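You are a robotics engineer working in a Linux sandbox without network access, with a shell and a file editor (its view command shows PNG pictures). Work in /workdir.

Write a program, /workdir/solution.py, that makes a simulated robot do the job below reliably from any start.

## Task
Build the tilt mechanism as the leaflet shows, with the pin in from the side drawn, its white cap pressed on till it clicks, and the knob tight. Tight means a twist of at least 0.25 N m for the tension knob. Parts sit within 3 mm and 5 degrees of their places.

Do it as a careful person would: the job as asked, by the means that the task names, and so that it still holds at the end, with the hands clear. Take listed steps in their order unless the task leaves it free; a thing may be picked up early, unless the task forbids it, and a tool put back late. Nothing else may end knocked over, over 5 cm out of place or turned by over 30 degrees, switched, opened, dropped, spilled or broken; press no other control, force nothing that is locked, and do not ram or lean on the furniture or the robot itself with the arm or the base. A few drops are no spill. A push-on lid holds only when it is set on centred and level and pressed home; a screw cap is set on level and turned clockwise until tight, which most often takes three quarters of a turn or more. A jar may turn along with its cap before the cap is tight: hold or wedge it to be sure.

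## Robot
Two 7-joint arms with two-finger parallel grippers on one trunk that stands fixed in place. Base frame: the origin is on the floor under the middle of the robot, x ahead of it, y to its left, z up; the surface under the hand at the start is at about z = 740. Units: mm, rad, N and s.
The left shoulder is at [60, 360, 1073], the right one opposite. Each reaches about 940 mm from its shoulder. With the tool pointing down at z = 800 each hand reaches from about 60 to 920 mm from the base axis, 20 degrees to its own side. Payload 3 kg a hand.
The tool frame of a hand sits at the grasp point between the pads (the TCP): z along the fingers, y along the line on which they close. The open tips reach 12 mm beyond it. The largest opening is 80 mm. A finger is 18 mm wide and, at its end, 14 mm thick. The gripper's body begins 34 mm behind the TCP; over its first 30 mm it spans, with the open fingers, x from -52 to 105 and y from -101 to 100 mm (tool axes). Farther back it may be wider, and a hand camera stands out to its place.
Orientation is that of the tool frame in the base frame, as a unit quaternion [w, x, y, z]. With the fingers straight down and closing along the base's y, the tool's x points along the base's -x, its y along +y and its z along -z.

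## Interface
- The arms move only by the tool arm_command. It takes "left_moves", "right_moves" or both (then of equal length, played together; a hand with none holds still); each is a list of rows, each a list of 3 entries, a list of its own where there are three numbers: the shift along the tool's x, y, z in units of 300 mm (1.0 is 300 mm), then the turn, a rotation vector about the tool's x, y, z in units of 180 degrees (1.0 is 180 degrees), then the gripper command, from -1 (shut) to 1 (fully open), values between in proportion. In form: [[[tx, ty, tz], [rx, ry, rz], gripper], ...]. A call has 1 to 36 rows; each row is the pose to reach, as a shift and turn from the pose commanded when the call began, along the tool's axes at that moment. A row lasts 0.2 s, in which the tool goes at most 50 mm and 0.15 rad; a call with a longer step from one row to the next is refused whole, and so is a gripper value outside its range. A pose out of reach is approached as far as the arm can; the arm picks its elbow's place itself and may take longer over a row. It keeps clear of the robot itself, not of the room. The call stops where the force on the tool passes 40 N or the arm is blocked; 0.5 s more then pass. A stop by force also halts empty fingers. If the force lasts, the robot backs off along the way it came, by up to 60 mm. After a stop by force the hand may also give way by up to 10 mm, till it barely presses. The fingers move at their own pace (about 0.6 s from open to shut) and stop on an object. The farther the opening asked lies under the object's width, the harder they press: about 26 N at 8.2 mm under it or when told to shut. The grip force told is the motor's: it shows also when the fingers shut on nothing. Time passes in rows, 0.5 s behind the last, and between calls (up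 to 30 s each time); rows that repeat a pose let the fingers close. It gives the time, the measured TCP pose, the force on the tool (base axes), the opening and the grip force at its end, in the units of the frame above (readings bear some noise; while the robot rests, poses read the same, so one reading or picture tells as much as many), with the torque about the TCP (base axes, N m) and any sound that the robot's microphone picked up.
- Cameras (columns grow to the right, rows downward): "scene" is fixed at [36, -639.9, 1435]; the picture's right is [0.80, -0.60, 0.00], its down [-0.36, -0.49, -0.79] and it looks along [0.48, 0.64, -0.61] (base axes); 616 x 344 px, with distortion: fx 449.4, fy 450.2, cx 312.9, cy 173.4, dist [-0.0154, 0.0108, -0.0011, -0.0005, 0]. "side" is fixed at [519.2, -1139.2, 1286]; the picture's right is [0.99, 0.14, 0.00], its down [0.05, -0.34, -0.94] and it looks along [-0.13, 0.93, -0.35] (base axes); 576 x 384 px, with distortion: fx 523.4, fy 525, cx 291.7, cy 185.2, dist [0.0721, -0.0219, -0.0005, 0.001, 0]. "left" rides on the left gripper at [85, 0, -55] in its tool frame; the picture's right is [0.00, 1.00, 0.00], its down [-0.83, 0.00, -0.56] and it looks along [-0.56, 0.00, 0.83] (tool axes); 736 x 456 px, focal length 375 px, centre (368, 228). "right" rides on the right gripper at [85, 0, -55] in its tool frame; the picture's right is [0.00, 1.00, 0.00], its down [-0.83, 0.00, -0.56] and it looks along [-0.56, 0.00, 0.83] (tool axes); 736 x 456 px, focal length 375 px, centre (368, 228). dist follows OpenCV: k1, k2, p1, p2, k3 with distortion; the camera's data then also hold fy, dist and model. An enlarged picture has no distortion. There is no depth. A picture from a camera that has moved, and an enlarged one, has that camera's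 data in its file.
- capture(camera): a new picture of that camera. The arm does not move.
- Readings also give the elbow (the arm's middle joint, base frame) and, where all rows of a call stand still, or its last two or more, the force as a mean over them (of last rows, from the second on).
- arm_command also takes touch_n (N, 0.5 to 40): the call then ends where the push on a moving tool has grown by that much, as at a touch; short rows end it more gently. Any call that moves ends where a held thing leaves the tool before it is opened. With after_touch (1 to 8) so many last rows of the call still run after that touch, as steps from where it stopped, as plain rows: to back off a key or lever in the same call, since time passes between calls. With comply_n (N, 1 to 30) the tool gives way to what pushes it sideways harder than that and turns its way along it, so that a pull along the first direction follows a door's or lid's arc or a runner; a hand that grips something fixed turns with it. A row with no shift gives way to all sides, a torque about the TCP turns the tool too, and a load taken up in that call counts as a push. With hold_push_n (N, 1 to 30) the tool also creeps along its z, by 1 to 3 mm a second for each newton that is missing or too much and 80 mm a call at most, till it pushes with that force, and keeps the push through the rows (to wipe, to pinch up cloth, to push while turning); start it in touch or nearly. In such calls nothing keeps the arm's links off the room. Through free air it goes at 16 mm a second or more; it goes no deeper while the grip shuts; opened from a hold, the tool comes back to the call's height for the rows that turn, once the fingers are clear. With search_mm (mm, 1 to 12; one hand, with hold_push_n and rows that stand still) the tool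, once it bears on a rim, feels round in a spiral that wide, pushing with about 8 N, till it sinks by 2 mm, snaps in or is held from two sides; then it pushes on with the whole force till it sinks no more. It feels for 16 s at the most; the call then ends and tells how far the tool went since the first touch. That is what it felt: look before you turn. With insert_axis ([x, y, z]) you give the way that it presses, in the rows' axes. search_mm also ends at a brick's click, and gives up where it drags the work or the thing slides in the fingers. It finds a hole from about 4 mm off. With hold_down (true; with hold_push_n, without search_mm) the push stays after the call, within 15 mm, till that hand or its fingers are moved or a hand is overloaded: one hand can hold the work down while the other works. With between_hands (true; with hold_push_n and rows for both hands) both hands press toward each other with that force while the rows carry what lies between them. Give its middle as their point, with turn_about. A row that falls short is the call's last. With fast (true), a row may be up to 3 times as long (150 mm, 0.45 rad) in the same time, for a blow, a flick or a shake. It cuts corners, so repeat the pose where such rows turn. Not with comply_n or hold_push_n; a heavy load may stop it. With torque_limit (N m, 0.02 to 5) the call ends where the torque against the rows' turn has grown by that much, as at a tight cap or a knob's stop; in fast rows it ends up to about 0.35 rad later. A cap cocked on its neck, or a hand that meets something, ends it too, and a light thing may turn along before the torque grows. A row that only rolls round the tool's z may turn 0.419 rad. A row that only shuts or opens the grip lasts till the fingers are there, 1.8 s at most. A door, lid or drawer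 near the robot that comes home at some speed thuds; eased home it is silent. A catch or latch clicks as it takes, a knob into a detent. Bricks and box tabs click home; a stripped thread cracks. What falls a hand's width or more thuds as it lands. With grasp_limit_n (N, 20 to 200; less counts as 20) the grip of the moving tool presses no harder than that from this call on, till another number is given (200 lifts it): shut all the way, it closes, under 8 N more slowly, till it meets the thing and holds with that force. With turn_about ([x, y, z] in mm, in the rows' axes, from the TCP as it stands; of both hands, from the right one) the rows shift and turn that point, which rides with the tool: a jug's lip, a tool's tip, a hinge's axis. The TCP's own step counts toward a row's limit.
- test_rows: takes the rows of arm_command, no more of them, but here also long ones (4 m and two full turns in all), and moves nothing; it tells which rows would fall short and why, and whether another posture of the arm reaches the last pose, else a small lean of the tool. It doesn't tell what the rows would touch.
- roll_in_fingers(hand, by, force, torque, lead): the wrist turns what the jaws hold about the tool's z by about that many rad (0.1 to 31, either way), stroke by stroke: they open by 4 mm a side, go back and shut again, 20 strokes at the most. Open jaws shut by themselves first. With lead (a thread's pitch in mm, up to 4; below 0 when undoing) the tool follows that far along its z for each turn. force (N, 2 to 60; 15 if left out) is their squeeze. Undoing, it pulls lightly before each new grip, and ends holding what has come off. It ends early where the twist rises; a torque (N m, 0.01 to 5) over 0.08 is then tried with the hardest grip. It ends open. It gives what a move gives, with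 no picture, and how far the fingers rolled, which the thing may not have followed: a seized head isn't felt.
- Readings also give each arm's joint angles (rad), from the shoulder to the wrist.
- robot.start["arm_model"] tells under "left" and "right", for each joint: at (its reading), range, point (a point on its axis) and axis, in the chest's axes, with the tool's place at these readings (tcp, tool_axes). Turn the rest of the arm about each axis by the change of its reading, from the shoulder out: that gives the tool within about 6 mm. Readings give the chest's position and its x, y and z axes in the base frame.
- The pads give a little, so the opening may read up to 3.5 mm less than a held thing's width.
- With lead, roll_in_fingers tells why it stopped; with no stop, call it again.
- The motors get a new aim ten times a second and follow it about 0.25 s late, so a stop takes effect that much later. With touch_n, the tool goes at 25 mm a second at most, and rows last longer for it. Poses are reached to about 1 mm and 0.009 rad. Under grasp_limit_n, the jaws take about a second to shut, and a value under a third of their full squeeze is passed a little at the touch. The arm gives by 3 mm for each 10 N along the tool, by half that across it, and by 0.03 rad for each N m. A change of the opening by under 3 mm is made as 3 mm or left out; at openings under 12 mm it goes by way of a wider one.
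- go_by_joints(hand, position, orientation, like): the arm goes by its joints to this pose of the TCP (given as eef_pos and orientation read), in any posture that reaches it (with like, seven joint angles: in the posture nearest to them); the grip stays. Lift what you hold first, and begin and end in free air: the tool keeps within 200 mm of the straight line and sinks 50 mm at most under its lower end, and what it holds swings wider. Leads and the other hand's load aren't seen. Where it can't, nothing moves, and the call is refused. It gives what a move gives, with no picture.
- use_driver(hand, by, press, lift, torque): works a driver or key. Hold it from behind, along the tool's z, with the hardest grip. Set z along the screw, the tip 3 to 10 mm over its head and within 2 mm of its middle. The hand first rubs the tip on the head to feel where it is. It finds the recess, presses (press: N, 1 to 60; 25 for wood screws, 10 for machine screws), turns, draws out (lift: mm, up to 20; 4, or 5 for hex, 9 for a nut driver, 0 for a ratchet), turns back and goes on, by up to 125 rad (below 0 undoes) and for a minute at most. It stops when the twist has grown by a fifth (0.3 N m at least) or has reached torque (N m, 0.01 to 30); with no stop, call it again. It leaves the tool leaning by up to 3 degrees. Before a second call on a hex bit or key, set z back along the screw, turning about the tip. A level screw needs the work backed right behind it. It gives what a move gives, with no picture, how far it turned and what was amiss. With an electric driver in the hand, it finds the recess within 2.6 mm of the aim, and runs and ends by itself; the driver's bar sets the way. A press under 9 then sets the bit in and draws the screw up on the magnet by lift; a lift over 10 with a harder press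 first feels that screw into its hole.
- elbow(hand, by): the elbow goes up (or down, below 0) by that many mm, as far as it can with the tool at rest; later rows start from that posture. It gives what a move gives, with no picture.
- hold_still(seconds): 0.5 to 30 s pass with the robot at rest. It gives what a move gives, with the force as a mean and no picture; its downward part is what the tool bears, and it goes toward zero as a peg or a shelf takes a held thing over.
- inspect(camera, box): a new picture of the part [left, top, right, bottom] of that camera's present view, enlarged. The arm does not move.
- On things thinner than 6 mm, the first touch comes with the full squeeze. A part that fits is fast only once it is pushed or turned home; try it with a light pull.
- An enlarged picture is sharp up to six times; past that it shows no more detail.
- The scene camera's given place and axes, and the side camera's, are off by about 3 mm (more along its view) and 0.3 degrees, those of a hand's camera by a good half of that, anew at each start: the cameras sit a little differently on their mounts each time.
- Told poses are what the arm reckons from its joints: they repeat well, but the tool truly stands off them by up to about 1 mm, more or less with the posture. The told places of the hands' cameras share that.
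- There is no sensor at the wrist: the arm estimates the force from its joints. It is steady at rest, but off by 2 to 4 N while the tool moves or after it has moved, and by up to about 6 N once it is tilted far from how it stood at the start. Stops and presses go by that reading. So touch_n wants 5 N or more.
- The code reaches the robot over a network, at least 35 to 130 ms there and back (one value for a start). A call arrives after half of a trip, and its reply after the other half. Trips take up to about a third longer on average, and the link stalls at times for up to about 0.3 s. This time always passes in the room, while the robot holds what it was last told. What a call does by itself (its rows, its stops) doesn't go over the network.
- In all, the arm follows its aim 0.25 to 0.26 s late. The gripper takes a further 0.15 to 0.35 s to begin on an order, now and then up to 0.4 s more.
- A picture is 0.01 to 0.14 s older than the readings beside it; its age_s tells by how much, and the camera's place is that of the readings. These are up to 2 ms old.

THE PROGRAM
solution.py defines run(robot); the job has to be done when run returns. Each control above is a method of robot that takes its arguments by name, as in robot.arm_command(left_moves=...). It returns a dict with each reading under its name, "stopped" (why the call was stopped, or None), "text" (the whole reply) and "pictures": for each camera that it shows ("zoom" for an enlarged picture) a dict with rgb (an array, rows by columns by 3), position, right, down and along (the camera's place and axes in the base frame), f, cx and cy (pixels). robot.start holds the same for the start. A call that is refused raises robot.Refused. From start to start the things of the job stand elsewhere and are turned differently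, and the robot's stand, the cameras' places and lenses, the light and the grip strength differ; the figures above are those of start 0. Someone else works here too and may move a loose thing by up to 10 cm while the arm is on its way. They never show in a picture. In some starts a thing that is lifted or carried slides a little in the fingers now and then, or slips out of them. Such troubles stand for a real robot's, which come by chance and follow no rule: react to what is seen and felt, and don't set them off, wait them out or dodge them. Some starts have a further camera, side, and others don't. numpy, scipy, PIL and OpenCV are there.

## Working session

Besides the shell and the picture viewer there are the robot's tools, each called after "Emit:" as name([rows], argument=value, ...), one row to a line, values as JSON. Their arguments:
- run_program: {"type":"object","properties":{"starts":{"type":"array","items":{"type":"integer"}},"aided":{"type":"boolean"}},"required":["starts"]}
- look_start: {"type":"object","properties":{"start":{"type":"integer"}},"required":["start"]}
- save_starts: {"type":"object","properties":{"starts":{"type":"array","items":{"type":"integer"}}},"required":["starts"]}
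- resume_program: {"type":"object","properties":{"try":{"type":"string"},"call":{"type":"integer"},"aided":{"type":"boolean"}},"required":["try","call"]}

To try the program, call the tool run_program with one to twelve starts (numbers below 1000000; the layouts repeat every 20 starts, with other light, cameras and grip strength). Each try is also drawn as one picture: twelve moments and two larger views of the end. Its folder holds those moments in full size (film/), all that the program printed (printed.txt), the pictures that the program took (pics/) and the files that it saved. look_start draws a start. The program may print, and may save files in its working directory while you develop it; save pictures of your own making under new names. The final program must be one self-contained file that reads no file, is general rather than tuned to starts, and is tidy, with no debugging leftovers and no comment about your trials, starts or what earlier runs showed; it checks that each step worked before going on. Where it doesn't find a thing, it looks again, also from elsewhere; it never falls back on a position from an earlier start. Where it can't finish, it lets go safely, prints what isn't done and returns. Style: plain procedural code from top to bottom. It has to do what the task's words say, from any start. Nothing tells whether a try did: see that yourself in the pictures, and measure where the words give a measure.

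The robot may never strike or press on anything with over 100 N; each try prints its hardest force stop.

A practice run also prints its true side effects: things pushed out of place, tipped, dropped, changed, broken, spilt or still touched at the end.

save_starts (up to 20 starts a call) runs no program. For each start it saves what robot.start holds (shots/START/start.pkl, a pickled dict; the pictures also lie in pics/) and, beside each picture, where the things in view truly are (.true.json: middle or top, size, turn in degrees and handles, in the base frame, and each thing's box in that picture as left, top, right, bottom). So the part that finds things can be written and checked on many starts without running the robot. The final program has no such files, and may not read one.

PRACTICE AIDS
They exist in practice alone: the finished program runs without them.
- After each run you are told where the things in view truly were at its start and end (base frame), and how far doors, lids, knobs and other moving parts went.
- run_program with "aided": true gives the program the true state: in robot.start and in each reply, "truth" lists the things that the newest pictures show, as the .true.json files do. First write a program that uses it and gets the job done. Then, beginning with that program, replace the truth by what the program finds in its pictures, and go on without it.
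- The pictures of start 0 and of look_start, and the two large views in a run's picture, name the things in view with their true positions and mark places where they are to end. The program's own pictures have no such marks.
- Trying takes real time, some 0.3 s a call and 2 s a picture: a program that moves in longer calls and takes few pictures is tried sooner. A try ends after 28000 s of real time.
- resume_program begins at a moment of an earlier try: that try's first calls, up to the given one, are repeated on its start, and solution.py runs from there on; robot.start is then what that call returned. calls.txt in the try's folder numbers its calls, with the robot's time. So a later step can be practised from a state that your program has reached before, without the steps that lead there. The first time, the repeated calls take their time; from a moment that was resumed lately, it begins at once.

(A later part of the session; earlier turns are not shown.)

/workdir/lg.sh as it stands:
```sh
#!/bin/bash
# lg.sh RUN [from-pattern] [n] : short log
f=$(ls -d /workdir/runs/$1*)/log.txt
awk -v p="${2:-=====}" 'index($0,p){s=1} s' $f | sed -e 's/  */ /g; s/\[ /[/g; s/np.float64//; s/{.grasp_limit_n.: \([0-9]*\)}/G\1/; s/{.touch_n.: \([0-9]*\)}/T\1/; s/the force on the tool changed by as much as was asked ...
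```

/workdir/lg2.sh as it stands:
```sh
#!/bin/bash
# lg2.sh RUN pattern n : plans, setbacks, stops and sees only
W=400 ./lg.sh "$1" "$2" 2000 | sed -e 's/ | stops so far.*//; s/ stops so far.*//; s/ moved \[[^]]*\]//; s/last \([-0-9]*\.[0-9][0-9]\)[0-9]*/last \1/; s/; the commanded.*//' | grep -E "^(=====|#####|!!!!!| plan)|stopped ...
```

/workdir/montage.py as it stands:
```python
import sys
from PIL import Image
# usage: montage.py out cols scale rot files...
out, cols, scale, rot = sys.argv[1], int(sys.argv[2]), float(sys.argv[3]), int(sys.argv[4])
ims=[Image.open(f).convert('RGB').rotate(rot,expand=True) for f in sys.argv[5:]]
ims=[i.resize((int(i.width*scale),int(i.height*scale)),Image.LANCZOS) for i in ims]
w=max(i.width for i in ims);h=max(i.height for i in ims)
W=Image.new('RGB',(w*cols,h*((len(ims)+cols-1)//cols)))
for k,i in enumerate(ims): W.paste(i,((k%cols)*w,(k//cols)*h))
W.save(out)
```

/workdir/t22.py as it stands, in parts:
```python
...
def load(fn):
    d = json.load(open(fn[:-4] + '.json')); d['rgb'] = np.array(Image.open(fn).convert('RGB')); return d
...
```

View /tmp/m.jpg

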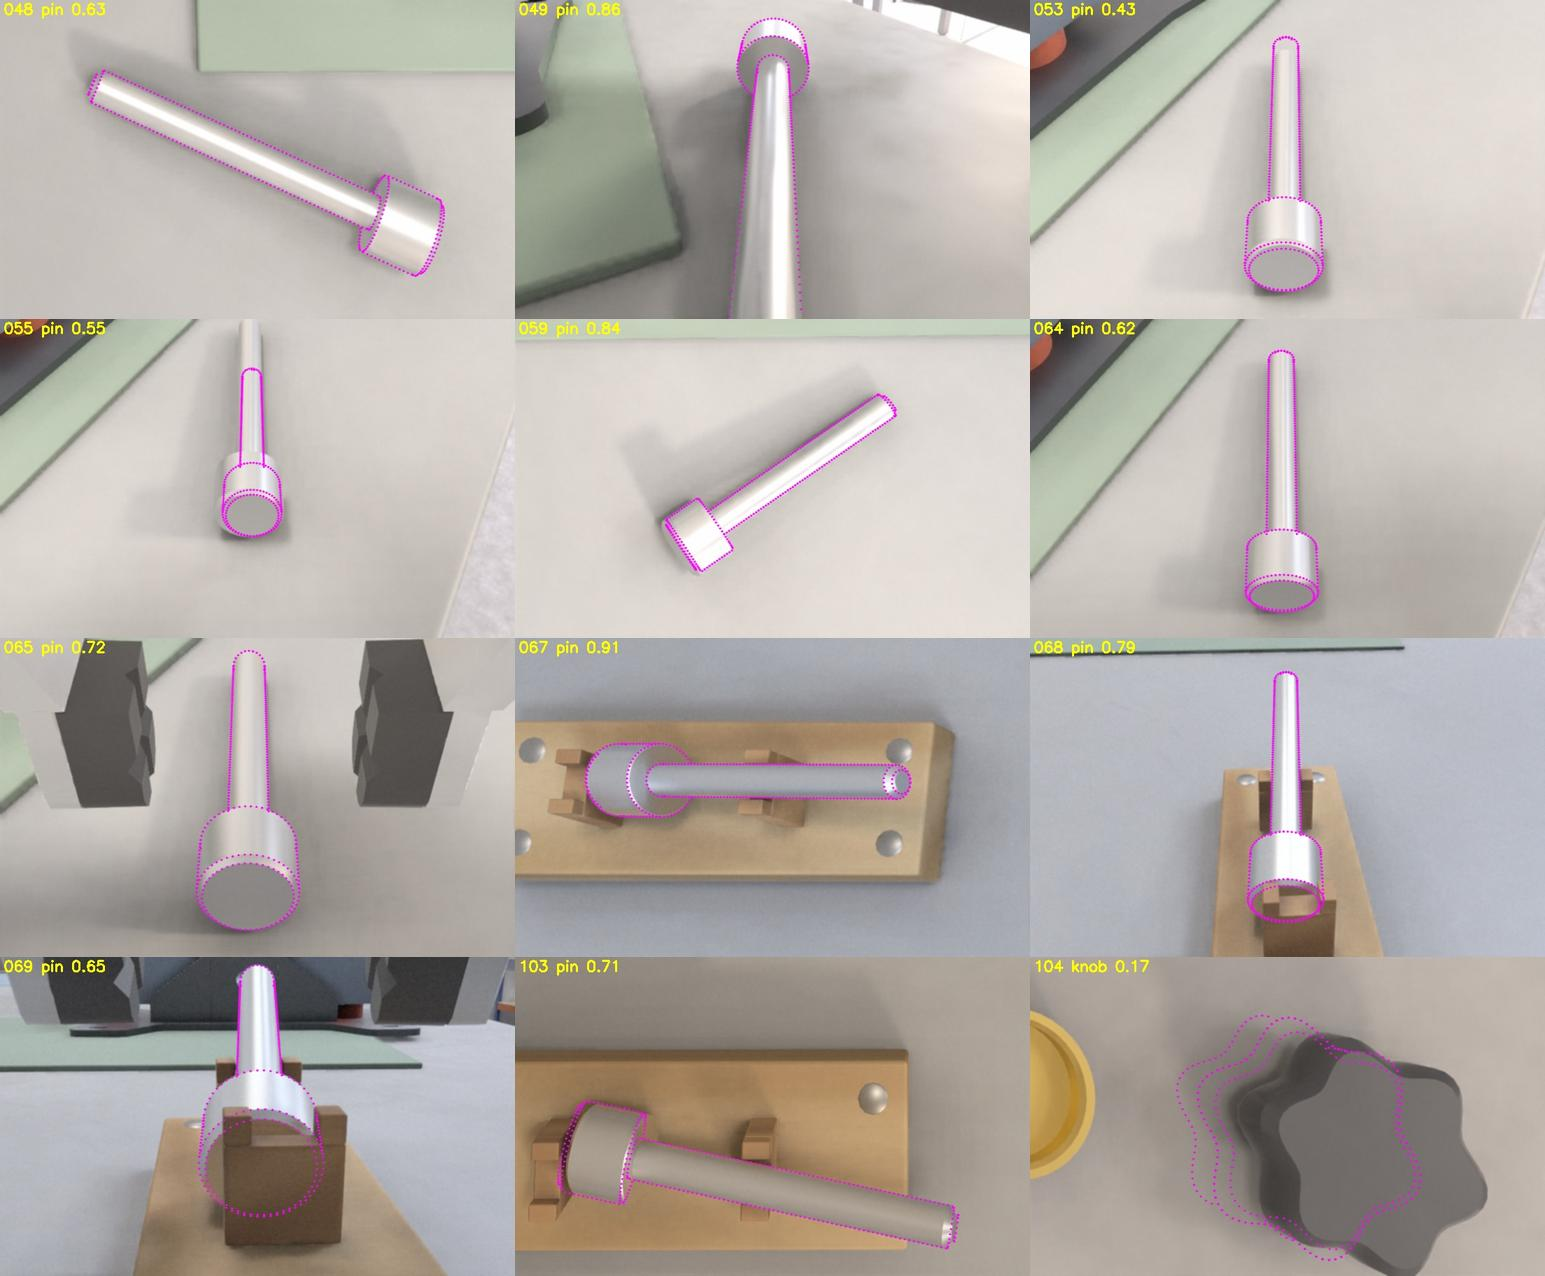

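```bash
cd /workdir && W=230 ./lg.sh 034_start355 "##### INJECT \['cap', 'mid', 0.69" 42 | sed -e 's/stops so far.*N | //' | cut -c1-260; echo; python kl.py 034_start359 "##### INJECT ['cap', 'mid', 0.0]" 7 50 | cut -c1-170
```

```text
##### INJECT ['cap', 'mid', 0.69]
 [392 t=488] r 4 [520.1 -86.1 790.8] yaw 90 F [-1.4 -0.2 -0.9] o 17.1 g 19.9 
 [393 t=489] r 3 [520.5 -86.1 791. ] yaw 89 F [-2. 0.5 -1.2] o 25.2 g 0.0 right hand out of reach, approached as far as the arm can: row 1 (row 1: joint 5, 6 at its end (1 is at the shoulder); short by 23.0 mm and 0.017 rad)
 [394 t=490] l 2 [539.9 420. 1049.7] yaw -0 F [-0.6 -0.3 1.1] o 79.5 g 0.1 G200 
 [395 t=491] l 2 [539.9 420. 1049.7] yaw -0 F [-0.5 -0.2 1. ] o 79.5 g 0.0 G200 
 [396 t=492] r 2 [520.5 -86.1 790.9] yaw 89 F [-2. 0.5 -1.2] o 29.0 g 0.0 G200 
 [397 t=493] r 2 [518. -87. 807.9] yaw 89 F [0.2 1. -1.9] o 29.0 g 0.2 right hand out of reach, approached as far as the arm can: row 1 (row 1: joint 5, 6 at its end (1 is at the shoulder); short by 20.0 mm and 0.017 rad)
 [398 t=494] r 2 [517.7 -87.2 816.9] yaw 89 F [-0.8 1.5 -2.2] o 29.0 g 0.0 right hand out of reach, approached as far as the arm can: row 1 (row 1: joint 5, 6 at its end (1 is at the shoulder); short by 20.0 mm and 0.017 rad)
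 [399 t=495] r 2 [516. -87.2 828. ] yaw 89 F [-0.8 1.4 -2.6] o 29.0 g 0.0 right hand out of reach, approached as far as the arm can: row 1 (row 1: joint 5, 6 at its end (1 is at the shoulder); short by 14.0 mm and 0.017 rad)
 [400 t=495] r 1 [514.9 -87.5 835.8] yaw 89 F [-1.4 1. -0.8] o 29.0 g 0.1 right hand out of reach, approached as far as the arm can: row 1 (row 1: joint 5, 6 at its end (1 is at the shoulder); short by 30.0 mm and 0.035 rad)
===== the cap after call 400
 [401 t=496] l 6 [539.8 420.1 1059.5] yaw -0 F [-0.1 0.5 -0.1] o 79.5 g 0.1 right hand out of reach, approached as far as the arm can: row 1 (row 1: joint 5, 6 at its end (1 is at the shoulder); short by 26.0 mm and 0.017 rad)
 [401 t=496] r 6 [513.4 -87.3 846.8] yaw 88 F [-1.7 1.6 -1.3] o 29.0 g 0.0 right hand out of reach, approached as far as the arm can: row 1 (row 1: joint 5, 6 at its end (1 is at the shoulder); short by 26.0 mm and 0.017 rad)
 [402 t=498] l 14 [551.2 387.3 1059.7] yaw -0 F [-0.8 0.6 0.3] o 79.5 g 0.1 right hand out of reach, approached as far as the arm can: row 1 (row 1: joint 5, 6 at its end (1 is at the shoulder); short by 11.0 mm and 0.07 rad)
 [402 t=498] r 14 [515.8 -90.1 853.9] yaw 85 F [-0.3 1.6 -1.7] o 29.0 g 0.0 right hand out of reach, approached as far as the arm can: row 1 (row 1: joint 5, 6 at its end (1 is at the shoulder); short by 11.0 mm and 0.07 rad)
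 see 112 l cap 0.55 0.55/157 0.52/161 0.52/159 up [-0.55 0.07 0.83] at [726.69 0.65 731.32] yaw 180.0 moved [-0.81 -4.62 -8.68 -51.58 6.89 170.89] 
 see 113 l cap 0.45 0.45/131 0.40/168 0.38/169 up [0.29 -0.04 0.96] at [771.78 -66.1 731.65] yaw -120.2 moved [7.74 -23.23 -8.35 -19.01 -7.96 -119.44] 
 see 114 l cap 0.48 0.50/169 0.49/163 0.48/197 at [875.85 -100.08 756.25] yaw 73.0 moved [-6.23 23.31 16.25 4.09 -7.12 72.87] 
 see 115 r cap 0.56 0.56/158 0.56/158 0.56/157 up [-1. 0. -0.02] at [517.76 -81.06 743.59] yaw -10.0 moved [-1.11 -22.66 3.59 128.4 -0.22 -125.98] 
 see 116 r cap 0.52 0.52/155 0.51/155 0.51/154 up [0.83 -0.48 -0.27] at [615.62 -2.65 754.87] yaw 89.6 moved [-12.47 -15.36 14.87 -49.38 -93.62 2.97] [29.14 -42.69 11.62 -49.13 -93.76 3.19]
 [410 t=513] l 6 [551.1 387.2 1059.8] yaw -0 F [-0.5 1. 1. ] o 79.5 g 0.0 right hand out of reach, approached as far as the arm can: row 1 (row 1: joint 5, 6 at its end (1 is at the shoulder); short by 24.0 mm and 0.017 rad)
 [410 t=513] r 6 [514.5 -91.3 864.2] yaw 85 F [-0.2 1.4 -3. ] o 29.0 g 0.0 right hand out of reach, approached as far as the arm can: row 1 (row 1: joint 5, 6 at its end (1 is at the shoulder); short by 24.0 mm and 0.017 rad)
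 [411 t=514] l 13 [517.4 321.3 1060.2] yaw 0 F [0.6 -0.1 0. ] o 79.5 g 0.1 right hand out of reach, approached as far as the arm can: row 2 (row 2: joint 5, 6 at its end (1 is at the shoulder); short by 19.0 mm and 0.14 rad)
 [411 t=514] r 13 [507.9 -98.9 877.4] yaw 78 F [-1.5 1.4 -0.9] o 29.0 g 0.1 right hand out of reach, approached as far as the arm can: row 2 (row 2: joint 5, 6 at its end (1 is at the shoulder); short by 19.0 mm and 0.14 rad)
 see 117 l cap 0.83 0.83/83 0.68/60 0.65/82 at [925.45 -191.45 768.8 ] yaw 43.7 moved [-5.61 0.53 -0.2 0. 0.05 -6.29] 
 see 118 l cap 0.54 0.54/162 0.49/153 0.48/196 up [-0.26 0.02 0.96] at [866.59 -113.7 756.77] yaw 53.9 moved [-16.89 22.85 16.77 -6.08 14.71 53.42] 
 see 119 l cap 0.36 0.36/168 0.34/196 0.33/196 up [-0.25 0. 0.97] at [743.81 -33.37 763.36] yaw -88.3 moved [-19.57 14.57 23.36 11.08 11.22 -87.83] 
 see 120 l cap 0.54 0.54/160 0.54/159 0.37/142 up [-0.58 -0.07 0.81] at [720.03 19.25 740.76] yaw -179.5 moved [-9.36 2.84 0.76 54.17 7.1 -169.57] 
 see 121 r cap 0.40 0.41/137 0.40/168 0.40/167 at [787.03 -9.44 730.63] yaw 74.4 moved [13.94 13.94 -9.37 -0.89 1.89 74.43] 
 see 122 r cap 0.81 0.81/168 0.81/168 0.80/168 at [517.26 -71.28 749.76] yaw 89.7 moved [-1.77 -3.53 9.76 -0.09 -0.03 89.68] 
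 see 123 r cap 0.80 0.80/168 0.57/154 0.53/122 at [517.28 -71.27 749.73] yaw 89.7 moved [-0.58 0.13 0.74 -0. 0.02 -0.01] 
 plan cap right ready cost 2.30 [517.28 -71.27 749.73] up [0. 0. 1.] gap 20.0 tilt -0.33 last None
 [421 t=530] l 3 [540.7 419.6 1050.2] yaw -0 F [-3. -0.1 -0.7] o 79.5 g 0.1 
 [422 t=531] r 4 [509. -95.3 870.2] yaw 82 F [-0.2 2.4 0.9] o 80.0 g 0.1 right hand out of reach, approached as far as the arm can: row 2 (row 2: joint 5, 6 at its end (1 is at the shoulder); short by 6.0 mm and 0.052 rad)
 [423 t=532] r 2 [509.2 -93.9 868.7] yaw 82 F [-1.2 1.4 -0.2] o 80.0 g 0.0 right hand out of reach, approached as far as the arm can: row 1 (row 1: joint 5, 6 at its end (1 is at the shoulder); short by 6.0 mm and 0.052 rad)
 [424 t=533] r 2 [508.7 -93.2 867.6] yaw 83 F [-1.2 1.6 -0.3] o 80.0 g 0.0 right hand out of reach, approached as far as the arm can: row 1 (row 1: joint 5, 6 at its end (1 is at the shoulder); short by 5.0 mm and 0.052 rad)
 [425 t=534] r 1 [509.3 -92.7 866.4] yaw 84 F [-1.5 1.4 -0.7] o 80.0 g 0.1 right hand out of reach, approached as far as the arm can: row 1 (row 1: joint 5, 6 at its end (1 is at the shoulder); short by 11.0 mm and 0.122 rad)
 [426 t=534] r 1 [509.6 -91.9 865.5] yaw 85 F [-1. 2.4 -0.5] o 80.0 g 0.1 right hand out of reach, approached as far as the arm can: row 1 (row 1: joint 5, 6 at its end (1 is at the shoulder); short by 10.0 mm and 0.105 rad)
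!!!!! SETBACK the right hand falls short
 [427 t=536] l 2 [540.3 420.7 1050.3] yaw -0 F [-0.4 0.3 -0.7] o 79.5 g 0.2 G200 
 [428 t=537] l 2 [540.4 420.7 1050.3] yaw -0 F [-0.4 0.3 -0.8] o 79.5 g 0.1 G200 
 [429 t=538] r 2 [509.6 -91.9 865.5] yaw 84 F [-1. 2.5 -0.4] o 80.0 g 0.1 G200 

===== the cap after call 688
 [689 t=926] l 5 [541.7 519.8 1059.5] yaw 0 F [0.2 -0.8 -1.4] Mz 0.09 o 79.8 g 0.0 
 [689 t=926] r 5 [559.6 -18.7 1059.7] yaw 90 F [1.3 0.5 -2.2] Mz 0.14 o 80.0 g 0.1 
 [690 t=929] l 14 [619.7 190.5 1059.4] yaw 0 F [-0.6 0.5 -0.4] Mz 0.16 o 79.8 g 0.0 
 [690 t=929] r 14 [620.4 -189. 1060.2] yaw 0 F [-0.3 2.1 -1.3] Mz 0.1 o 80.0 g 0.0 
 see 225 l cap 0.37 0.37/127 0.31/155 0.28/197 at [498.32 -40.05 766.76] yaw -178.9 
 see 226 l cap 0.51 0.51/156 0.50/155 0.37/156 at [604.97 -67.78 757.22] yaw -170.7 
 see 227 l cap 0.26 0.27/156 0.26/167 0.25/168 up [-0.97 -0.2 0.15] at [595.52 438.28 760.64] yaw 66.7 
 see 228 l cap 0.27 0.27/168 0.27/157 0.26/197 up [-0.98 -0.2 0.1 ] at [590.15 385.72 784.49] yaw -77.9 
 see 229 r cap 0.36 0.36/156 0.33/126 0.30/193 at [518.23 -38.5 767.94] yaw 0.2 
 see 230 r cap 0.51 0.51/159 0.51/156 0.51/135 up [-0.2 -0. 0.98] at [870.49 -27.84 750.84] yaw -75.8 
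 see 231 r cap 0.59 0.59/162 0.59/156 0.53/155 up [0.33 -0.02 0.94] at [808.12 -25.71 751.35] yaw 96.0 
 see 232 r cap 0.56 0.56/159 0.50/159 0.38/177 up [0.34 -0.01 0.94] at [808.79 -26.85 754.73] yaw 95.2 
 see 233 r cap 0.30 0.30/143 0.29/138 0.28/169 at [656.65 15.15 756.22] yaw -110.1 [45.47 -62.23 12.7 -5.13 -4.04 -110.17]
 [702 t=951] l 1 [619.8 190.3 1059.2] yaw 0 F [0. -0.2 -0.3] Mz 0.14 o 79.8 g 0.1 
 [702 t=951] r 1 [620.9 -190. 1060. ] yaw 0 F [-0.5 1.7 -0.5] Mz 0.11 o 80.0 g 0.0 
 [703 t=953] l 5 [450.6 191.2 1060.6] yaw 0 F [-0.2 0.2 -2. ] Mz 0.09 o 79.8 g 0.0 
 [703 t=953] r 5 [450.6 -189.7 1059.6] yaw 0 F [-0.2 0.7 -2. ] Mz 0.2 o 80.0 g 0.1 
 see 234 l cap 0.31 0.31/195 0.30/146 0.28/187 at [502.04 -29.29 767.62] yaw 88.5 
 see 235 l cap 0.24 0.24/197 0.23/197 0.22/151 up [0.19 0.01 0.98] at [590.39 460.92 736.56] yaw -95.3 
 see 236 l cap 0.63 0.63/156 0.53/155 0.50/158 up [-0.46 0.06 0.88] at [494.03 -16.3 746.67] yaw 89.9 
 see 237 l cap 0.61 0.61/158 0.44/158 0.30/153 up [-0.46 0.06 0.88] at [490.4 -10.92 757.08] yaw 90.4 
 see 238 l cap 0.55 0.55/157 0.52/155 0.47/156 up [-0.37 0.05 0.93] at [701.47 38.88 763.82] yaw 89.8 [90.38 -38.67 20.31 -14.72 19.27 87.91]
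 see 239 r cap 0.41 0.41/153 0.35/145 0.34/194 at [502.74 -31.36 768.3 ] yaw 89.4 
 see 240 r cap 0.42 0.42/115 0.35/137 0.35/112 up [0.2 0.01 0.98] at [631.15 -47.41 752.37] yaw 20.3 [19.75 -124.7 8.86 2.76 -11.02 20.08]
 see 241 r cap 0.39 0.39/154 0.33/163 0.29/159 at [619.92 -67.57 735.31] yaw 118.9 
 see 242 r cap 0.50 0.50/157 0.42/140 0.40/118 at [545.24 14.47 763.73] yaw 150.7 [-65.95 -62.52 20.22 -6.67 1.8 150.4 ]
 [715 t=979] l 1 [450.7 191. 1060.6] yaw 0 F [0.1 0.2 -2.1] Mz 0.09 o 79.8 g 0.0 
 [715 t=979] r 1 [450.7 -189.7 1059.6] yaw 0 F [0. 0.5 -2. ] Mz 0.2 o 80.0 g 0.0 
 [716 t=982] l 7 [688.7 229.2 1061.3] yaw -0 F [-0.2 0.8 -1.7] Mz 0.02 o 79.8 g 0.2 
 [716 t=982] r 7 [689.6 -230.1 1061. ] yaw 0 F [-0.3 0.6 -1.6] Mz 0.18 o 80.0 g 0.1 
 see 243 l cap 0.54 0.54/157 0.51/158 0.36/140 at [613.95 451.4 767.13] yaw 0.1 
 see 244 l cap 0.87 0.87/197 0.87/197 0.87/196 at [796.96 23.82 750.49] yaw 98.0 
 see 245 l cap 0.86 0.86/197 0.70/168 0.50/157 at [797.14 23.62 750.13] yaw 97.9 
 plan cap left RELAY cost 28.88 [797.14 23.62 750.13] up [0. 0. 1.] gap -12.0 tilt -0.40 last -0.3999999999999999
 [722 t=991] r 5 [540.4 -240.6 1049.5] yaw 0 F [-0.1 0.6 0.2] Mz 0.12 o 80.0 g 0.0 
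 [723 t=995] l 12 [798. 15.3 866. ] yaw -82 F [-0.2 0.9 -0.5] Mz -0.05 o 79.8 g 0.2 
 see 246 l cap 0.94 0.94/198 0.77/167 0.55/117 at [800.77 22.2 749.97] yaw 97.9 
 see 247 l knob 0.23 0.23/319 0.21/298 0.20/327 at [756.43 -192.3 739.56] yaw 38.4 
 plan cap left RELAY cost 33.12 [800.77 22.2 749.97] up [0. 0. 1.] gap -16.7 tilt -0.55 last -0.5499999999999998
 [727 t=998] l 2 [797.9 15.3 865.9] yaw -82 F [-0.2 1. -0.4] Mz -0.05 o 31.7 g 0.1 G200 
 [728 t=1000] l 5 [799.6 14. 844. ] yaw -82 F [0.6 0.5 -0.8] Mz -0.13 o 31.7 g 0.1 T12 stopped in row 2 (left hand): TOUCH
!!!!! SETBACK the left hand was stopped: stopped in row 2 (left hand): TOUCH
 [729 t=1001] l 2 [798.6 15. 844.7] yaw -82 F [0.6 0.8 -0.2] Mz -0.26 o 35.6 g 0.0 G200 
 [730 t=1002] l 1 [798.7 15.1 865.9] yaw -82 F [0. -0.7 -0.4] Mz -0.15 o 35.6 g 0.1 
 [731 t=1004] l 2 [798.7 14.2 865.9] yaw -82 F [1.4 0.4 -1. ] Mz -0.17 o 79.8 g 0.1 G200 
 [732 t=1005] r 2 [540.4 -240.8 1049.9] yaw 0 F [0.7 0.4 -0.3] Mz 0.07 o 80.0 g 0.0 G200 
 [733 t=1006] r 2 [540.4 -240.8 1049.9] yaw 0 F [0.8 0.4 -0.4] Mz 0.07 o 80.0 g 0.0 G200 
 plan cap left RELAY cost 34.39 [800.77 22.2 749.97] up [0. 0. 1.] gap -16.7 tilt 0.60 last 0.6
 [734 t=1009] l 14 [797.8 15. 864.9] yaw -13 F [0.9 0.1 -0.8] Mz -0.08 o 79.8 g 0.1 left hand out of reach, approached as far as the arm can: row 11 (row 11: the arm is sawk: warning: escape sequence `\[' treated as plain `['
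```

```bash
cd /workdir && ./lg2.sh 034_start348 "##### INJECT \['pin', 'mid', 0.08" 75 | tail -48 | cut -c1-150; python kl.py 034_start348 "##### INJECT ['pin', 'mid', 0.08]" 12 10 | cut -c1-200
```

```text
 see 114 l pin 0.53 0.54/304 0.53/316 0.51/305 at [521.48 -63.55 676.72] yaw 120.5 
 see 115 l pin 0.15 0.15/316 0.12/289 at [593.05 333.35 769.8 ] yaw -88.9 
 see 116 l knob 0.26 0.26/269 0.16/261 0.15/252 at [639.66 -182.71 742.7 ] yaw 4.4 
 see 117 l pin 0.63 0.63/315 0.62/321 0.55/289 up [-0.23 -0.02 0.97] at [449.72 35.04 719.05] yaw -63.7 
 see 118 l pin 0.68 0.68/300 0.63/312 0.63/303 at [449.22 33.88 716.51] yaw -60.4 
 see 119 l pin 0.48 0.48/299 0.46/296 0.46/288 up [-0.21 0. 0.98] at [853.65 233.44 701.06] yaw -73.2 
 see 120 l pin 0.61 0.61/289 0.58/289 0.53/286 at [866.69 215.48 684.15] yaw -82.0 
 see 121 l pin 0.24 0.24/319 0.24/294 0.24/288 up [-0.27 -0. 0.96] at [598.58 295.7 733.17] yaw 74.3 
 see 122 r pin 0.85 0.85/319 0.80/319 0.62/284 at [459.66 45.13 744.08] yaw -59.9 
 see 123 r pin 0.80 0.80/319 0.43/307 at [460.74 42.7 748.11] yaw -59.9 
 plan pin left RELAY cost 9.50 [460.74 42.7 748.11] up [-0.1 0. 1. ] gap 20.0 tilt -0.00 last -0.09
 see 124 l pin 0.38 0.38/315 0.32/310 at [492.2 -14.96 734.1 ] yaw 120.0 
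 see 125 l knob 0.22 0.22/335 0.21/330 0.19/330 at [629.1 -187.7 741.46] yaw 35.0 
 see 126 l pin 0.55 0.55/312 0.42/309 0.41/309 up [-0.3 0. 0.95] at [457.75 45.14 746.43] yaw -60.0 
 see 127 l pin 0.52 0.52/315 0.49/304 0.47/316 up [-0.2 0. 0.98] at [458.52 42.47 739.58] yaw -59.6 
 see 128 l pin 0.15 0.15/316 0.13/290 at [593.1 332.22 770.14] yaw -88.9 
 see 129 l knob 0.23 0.23/280 0.14/333 0.14/271 at [639.75 -182.63 742.69] yaw 4.7 
 see 130 l pin 0.63 0.63/315 0.63/315 0.57/287 up [-0.26 0.06 0.96] at [450.69 37.19 723.84] yaw -64.6 
 see 131 l pin 0.67 0.67/302 0.66/308 0.64/308 at [449.06 33.77 716.2 ] yaw -60.5 
 see 132 l pin 0.50 0.50/288 0.47/317 0.47/287 up [-0.14 -0. 0.99] at [855.5 233.18 698.1 ] yaw -76.2 
 see 133 l pin 0.62 0.62/282 0.59/294 0.56/286 at [868.5 218.56 680.42] yaw -81.5 
 see 134 l pin 0.26 0.26/289 0.24/321 0.24/290 up [0.22 0. 0.98] at [595.24 278.53 756.17] yaw 89.6 
 see 135 r pin 0.84 0.84/319 0.78/319 0.66/319 at [459.4 44.99 743.86] yaw -59.9 
 see 136 r pin 0.81 0.81/319 0.41/307 at [459.91 43.86 745.8 ] yaw -59.9 
 plan pin left RELAY cost 9.67 [459.91 43.86 745.8 ] up [-0.09 0. 1. ] gap 20.0 tilt -0.00 last -0.08
 see 137 l pin 0.49 0.49/314 0.38/316 up [-0.15 0. 0.99] at [459.4 41.65 739.34] yaw -59.9 
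 see 138 l knob 0.24 0.24/329 0.19/335 0.19/330 at [632.74 -184.92 738.26] yaw 5.4 
 see 139 l pin 0.55 0.55/310 0.44/305 0.38/318 up [-0.28 -0. 0.96] at [458.22 43.74 743.8 ] yaw -60.0 
 see 140 l pin 0.53 0.53/318 0.51/315 0.49/304 up [-0.2 -0. 0.98] at [522.93 -72.68 643.55] yaw 120.5 
 see 141 l pin 0.12 0.12/316 0.12/293 at [593.1 332.82 769.13] yaw -88.7 
 see 142 l knob 0.22 0.22/239 0.22/239 0.16/303 at [640.28 -189.55 741.4 ] yaw 6.9 
 see 143 l pin 0.64 0.64/307 0.63/315 0.57/286 up [-0.2 -0.02 0.98] at [449.16 36.05 718.29] yaw -63.1 
 see 144 l pin 0.69 0.69/300 0.69/300 0.56/314 at [449.49 34.34 717.04] yaw -60.4 
 see 145 l pin 0.49 0.49/290 0.48/286 0.45/322 up [-0.15 -0. 0.99] at [855.47 233.56 698.11] yaw -76.1 
 see 146 l pin 0.57 0.57/286 0.56/297 0.54/320 at [865.98 217.62 684.35] yaw -78.9 
 see 147 l pin 0.25 0.26/294 0.25/322 0.25/284 up [0.36 0. 0.93] at [592.88 333.92 769.3 ] yaw -91.0 
 see 148 r pin 0.84 0.84/319 0.83/319 0.79/319 at [458.88 45.5 743.61] yaw -60.0 
 see 149 r pin 0.82 0.82/319 0.42/307 at [459.46 44.21 745.82] yaw -60.0 
 plan pin left RELAY cost 9.67 [459.46 44.21 745.82] up [-0.09 0. 1. ] gap 20.0 tilt -0.00 last -0.08
 see 150 l pin 0.48 0.48/308 0.34/306 at [459.55 43.97 747.59] yaw -59.7 
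 see 151 l knob 0.24 0.24/332 0.21/330 0.19/334 at [631.96 -185.64 738.65] yaw 1.8 
 see 152 l pin 0.41 0.41/311 0.37/313 0.36/316 up [-0.31 0. 0.95] at [458.18 42.43 736.37] yaw -59.6 
 see 153 l pin 0.59 0.59/312 0.57/313 0.56/319 at [502.91 -30.56 598.64] yaw -59.6 
 see 154 l pin 0.15 0.15/316 0.13/290 at [593.3 333.33 769.27] yaw -88.8 
 see 155 l knob 0.25 0.25/254 0.22/251 0.14/232 at [640.77 -191.28 739.62] yaw 6.4 
 see 156 l pin 0.65 0.65/308 0.63/315 0.56/287 up [-0.19 -0.01 0.98] at [449.22 35.26 717.99] yaw -62.7 
 see 157 l pin 0.68 0.68/301 0.68/301 0.56/314 at [449.33 33.69 716.22] yaw -60.5 
 see 158 l pin 0.50 0.50/301 0.48/299 0.44/321 up [-0.21 0. 0.98] at [852.31 233.14 703.25] yaw -73.7 
 see 100 l pin 0.29 0.29/316 0.22/290 at [597.39 332.17 769.94] yaw -93.9 
 see 101 l knob 0.25 0.25/255 0.17/247 0.12/301 at [640.67 -191.26 739.51] yaw 6.4 
 see 102 l pin 0.55 0.55/319 0.52/316 0.49/319 up [0.3 0.03 0.95] at [596.69 308.58 757.78] yaw -95.2 
 see 103 l pin 0.74 0.74/319 0.74/319 0.50/322 up [0.32 0.03 0.95] at [595.52 299.26 765.31] yaw -95.3 
 see 104 l pin 0.79 0.79/319 0.47/319 up [0.32 0.03 0.95] at [595.56 299.32 765.1 ] yaw -95.3 
 plan pin left ready cost 13.85 [595.56 299.32 765.1 ] up [0.32 0. 0.95] gap -2.2 tilt -0.66 last None
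 [315 t=369] r 7 [540.3 -391.2 1050. ] yaw 0 F [1. -1.8 0.9] Mz -0.04 o 80.0 g 0.0 
 [316 t=374] l 14 [601.9 281.4 868.8] yaw -76 F [-2.1 -1.2 0.8] Mz 0.05 o 80.0 g 0.1 the left forearm leant on something, up to 60 N | hardest press of base, trunk or arm so far: 52 N | stops so far: 
!!!!! SETBACK the left hand was stopped on its way: stopped in row 14 (left hand): the arm was blocked (forearm on something outside); the commanded pose is now the measured one
 [317 t=375] l 2 [601.9 281.1 868.5] yaw -76 F [-1.7 -1.2 1. ] Mz 0.01 o 80.0 g 0.1 G200 hardest press of base, trunk or arm so far: 52 N | stops so far: 1awk: warning: escape sequence `\[' treated as plain `['
```

```bash
cd /workdir && grep -E "^\s+\[(30[0-9]|31[0-9]) t" runs/034_start348/log.txt | sed -e 's/F \[[^]]*\] Mz [-0-9.]*//' | tr -s ' ' | cut -c1-190; echo; grep -E "^\s+\[(3[6-9][0-9]) t" runs/034_start355/log.txt | grep "\] r " | sed -e 's/F \[[^]]*\] Mz [-0-9.]*//' | tr -s ' ' | cut -c1-170; ls runs/034_start348/film; python - <<'E'
import pickle
d=pickle.load(open('/workdir/shots/0/start.pkl','rb')); print(d['arm_model']['left']['range'])
E
```

```text
 [300 t=351] l 3 [608. 284.3 795.6] yaw -90 o 25.1 g 0.1 q [-0.37 0.56 0.45 -1.75] Ey 411 
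 [301 t=352] l 2 [608.1 284.1 795.7] yaw -90 o 29.1 g 0.2 q [-0.38 0.56 0.45 -1.75] Ey 411 {'grasp_limit_n': 200} 
 [302 t=353] l 2 [607.6 284. 866.3] yaw -90 o 29.1 g 0.2 q [-0.42 0.38 0.5 -1.74] Ey 399 
 [303 t=355] l 2 [608.1 284.1 865.9] yaw -90 o 80.0 g 0.0 q [-0.42 0.38 0.5 -1.74] Ey 400 {'grasp_limit_n': 200} 
 [304 t=356] r 2 [ 540.1 -390.8 1049.4] yaw 0 o 80.0 g 0.1 q [-0.14 -0.17 0.07 -0.08] Ey -358 {'grasp_limit_n': 200} 
 [305 t=357] r 2 [ 540.1 -390.8 1049.4] yaw 0 o 80.0 g 0.1 q [-0.14 -0.17 0.07 -0.08] Ey -358 {'grasp_limit_n': 200} 
 [306 t=358] l 5 [ 607.5 284.6 1060.7] yaw -90 o 80.0 g 0.1 q [-0.48 0.02 0.53 -1.7 ] Ey 359 
 [306 t=358] r 5 [ 540.7 -390.5 1059.2] yaw 0 o 80.0 g 0.0 q [-0.14 -0.18 0.07 -0.08] Ey -357 
 [307 t=362] l 14 [ 619.9 190.2 1060.6] yaw 0 o 80.0 g 0.1 q [-0.17 0.42 0.52 0.36] Ey 352 
 [307 t=362] r 14 [ 619.6 -190.2 1060.8] yaw 0 o 80.0 g 0.0 q [0.06 0.38 0.24 0.29] Ey -329 
 [315 t=369] r 7 [ 540.3 -391.2 1050. ] yaw 0 o 80.0 g 0.0 q [-0.13 -0.17 0.07 -0.08] Ey -358 
 [316 t=374] l 14 [601.9 281.4 868.8] yaw -76 o 80.0 g 0.1 q [-0.91 0.52 0.95 -1.38] Ey 475 the left forearm leant on something, up to 60 N | hardest press of base, trunk or arm so far: 52 N
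 [317 t=375] l 2 [601.9 281.1 868.5] yaw -76 o 80.0 g 0.1 q [-0.9 0.52 0.95 -1.38] Ey 475 {'grasp_limit_n': 200} hardest press of base, trunk or arm so far: 52 N | stops so far: 1
 [318 t=375] l 1 [602. 281.8 896.2] yaw -76 o 80.0 g 0.0 q [-0.98 0.47 1.03 -1.39] Ey 469 hardest press of base, trunk or arm so far: 52 N | stops so far: 1
 [319 t=376] l 2 [602. 281.3 896.1] yaw -76 o 80.0 g 0.0 q [-0.98 0.47 1.03 -1.39] Ey 469 {'grasp_limit_n': 200} hardest press of base, trunk or arm so far: 52 N | stops so far: 1

 [360 t=443] r 14 [ 495.2 -110.8 866.1] yaw 88 o 80.0 g 0.0 q [ 0.11 0.21 0.39 -1.6 ] Ey -313 
 [364 t=446] r 2 [ 495.2 -110.8 866.2] yaw 88 o 31.6 g 0.1 q [ 0.12 0.21 0.39 -1.59] Ey -313 {'grasp_limit_n': 200} 
 [365 t=450] r 5 [ 496.6 -107. 782.4] yaw 88 o 31.6 g 0.0 q [ 0.29 0.45 0.23 -1.4 ] Ey -282 {'touch_n': 12} 
 [367 t=451] r 2 [ 496.7 -107. 782.4] yaw 88 o 21.8 g 0.0 q [ 0.3 0.45 0.22 -1.39] Ey -281 {'grasp_limit_n': 200} 
 [368 t=453] r 3 [ 497.9 -106.3 754.1] yaw 88 o 21.8 g 0.0 q [ 0.29 0.53 0.23 -1.41] Ey -276 {'touch_n': 8} 
 [369 t=454] r 2 [ 497.8 -106.3 754.4] yaw 88 o 21.8 g 0.0 q [ 0.29 0.53 0.23 -1.41] Ey -276 {'grasp_limit_n': 200} 
 [370 t=455] r 2 [ 497.7 -106.3 754.5] yaw 88 o 17.4 g 18.7 q [ 0.29 0.53 0.23 -1.41] Ey -276 {'grasp_limit_n': 20} 
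 [371 t=456] r 1 [ 497.7 -106.1 774.2] yaw 88 o 17.4 g 18.2 q [ 0.32 0.47 0.2 -1.42] Ey -276 
 [372 t=459] r 12 [417.5 39.6 776.6] yaw 0 o 17.4 g 18.3 q [ 1.58 0.64 -0.59 0.43] Ey -115 
 [374 t=460] r 1 [417.4 39.7 776.4] yaw -0 o 17.4 g 18.4 q [ 1.58 0.65 -0.6 0.44] Ey -115 {'touch_n': 12} 
 [375 t=462] r 9 [417.5 40.1 754.5] yaw -0 o 17.4 g 18.2 q [ 1.52 0.69 -0.53 0.42] Ey -105 {'touch_n': 8} 
 [376 t=464] r 2 [417.6 40.1 754.5] yaw -0 o 29.3 g 0.1 q [ 1.53 0.69 -0.54 0.42] Ey -105 {'grasp_limit_n': 200} 
 [377 t=465] r 3 [417.4 40.2 809.3] yaw -0 o 29.3 g 0.0 q [ 1.66 0.57 -0.7 0.5 ] Ey -131 
 [378 t=466] r 4 [416.5 40.2 949.8] yaw -0 o 79.8 g 0.1 q [ 2.14 0.29 -1.26 0.74] Ey -222 
 [379 t=469] r go_by_joints [416.6 39.8 950.2] yaw -0 o 79.8 g 0.0 q [ 0.88 0.09 -0.01 1.08] Ey -277 
 [380 t=471] r 6 [412.1 40.5 865.2] yaw 0 o 79.8 g 0.1 q [ 0.96 0.27 -0.12 1.46] Ey -233 
 [383 t=473] r 2 [412.1 40.5 865.3] yaw 0 o 31.6 g 0.1 q [ 0.97 0.27 -0.13 1.47] Ey -233 {'grasp_limit_n': 200} 
 [384 t=477] r 4 [412.5 44.3 786.4] yaw 0 o 31.6 g 0.1 q [ 1.05 0.49 -0.23 1.65] Ey -179 {'touch_n': 12} 
 [386 t=478] r 2 [412.4 44.3 786.4] yaw 0 o 21.8 g 0.1 q [ 1.06 0.49 -0.23 1.66] Ey -178 {'grasp_limit_n': 200} 
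 [387 t=480] r 3 [413.2 44.4 758.4] yaw -0 o 21.8 g 0.1 q [ 1.08 0.58 -0.27 1.71] Ey -159 {'touch_n': 8} 
 [388 t=481] r 2 [413.1 44.4 758.5] yaw -0 o 21.8 g 0.0 q [ 1.08 0.58 -0.27 1.71] Ey -160 {'grasp_limit_n': 200} 
 [389 t=483] r 2 [413.3 44.6 757.7] yaw -0 o 17.1 g 19.5 q [ 1.08 0.58 -0.27 1.71] Ey -159 {'grasp_limit_n': 20} 
 [390 t=483] r 1 [413.1 44.3 777.6] yaw -0 o 17.1 g 19.1 q [ 1.06 0.52 -0.24 1.67] Ey -173 
 [391 t=486] r 12 [ 457. -144.9 803.3] yaw 89 o 17.1 g 19.2 q [ 0.43 0.59 -0.24 0.98] Ey -276 
 [392 t=488] r 4 [520.1 -86.1 790.8] yaw 90 o 17.1 g 19.9 q [0.2 0.8 0.23 1.7 ] Ey -287 
 [393 t=489] r 3 [520.5 -86.1 791. ] yaw 89 o 25.2 g 0.0 q [0.2 0.8 0.22 1.7 ] Ey -286 right hand out of reach, approached as far as the arm can: row 1 (row 1: joint 5, 6
 [396 t=492] r 2 [520.5 -86.1 790.9] yaw 89 o 29.0 g 0.0 q [0.2 0.8 0.22 1.7 ] Ey -286 {'grasp_limit_n': 200} 
 [397 t=493] r 2 [518. -87. 807.9] yaw 89 o 29.0 g 0.2 q [0.19 0.75 0.23 1.69] Ey -290 right hand out of reach, approached as far as the arm can: row 1 (row 1: joint 5, 6
 [398 t=494] r 2 [517.7 -87.2 816.9] yaw 89 o 29.0 g 0.0 q [0.19 0.73 0.22 1.69] Ey -290 right hand out of reach, approached as far as the arm can: row 1 (row 1: joint 5,
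 [399 t=495] r 2 [516. -87.2 828. ] yaw 89 o 29.0 g 0.0 q [0.19 0.7 0.22 1.69] Ey -292 right hand out of reach, approached as far as the arm can: row 1 (row 1: joint 5, 6
00_0s.png
01_45s.png
02_95s.png
03_152s.png
04_236s.png
05_366s.png
06_594s.png
07_740s.png
08_914s.png
09_1126s.png
10_1388s.png
11_1689s.png
[[-2.86234, 2.86234], [-1.72788, 1.72788], [-2.86234, 2.86234], [0.10472, 3.03687], [-2.86234, 2.86234], [-0.57596, 3.12414], [-3.64774, 2.07694]]
```

View /workdir/runs/034_start348/pics/000_scene.png

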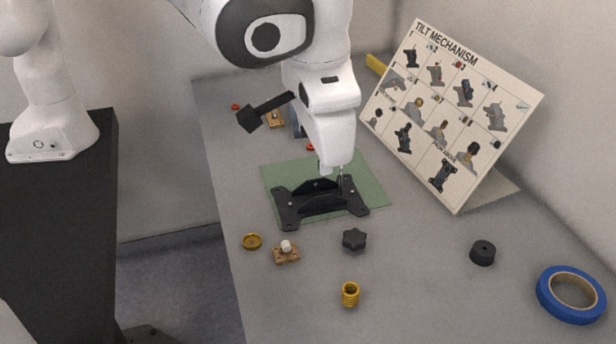

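```bash
cd /workdir && sed -n '314,319p' runs/034_start348/calls.txt | cut -c1-400; python montage.py /tmp/m.jpg 2 1 0 runs/034_start348/film/04_236s.png runs/034_start348/film/05_366s.png runs/034_start348/pics/000_left.png runs/034_start348/film/06_594s.png; grep -l "leant on" runs/*/log.txt; ls runs/034_start348/pics | head -12
```

```text
314 366.7 s capture
315 369.1 s arm_command
316 373.6 s arm_command
317 374.6 s arm_command
318 375.4 s arm_command
319 376.3 s arm_command
runs/026_start123/log.txt
runs/034_start348/log.txt
000_left.json
000_left.png
000_right.json
000_right.png
000_scene.json
000_scene.png
000_side.json
000_side.png
001_left.json
001_left.png
002_right.json
002_right.png
```

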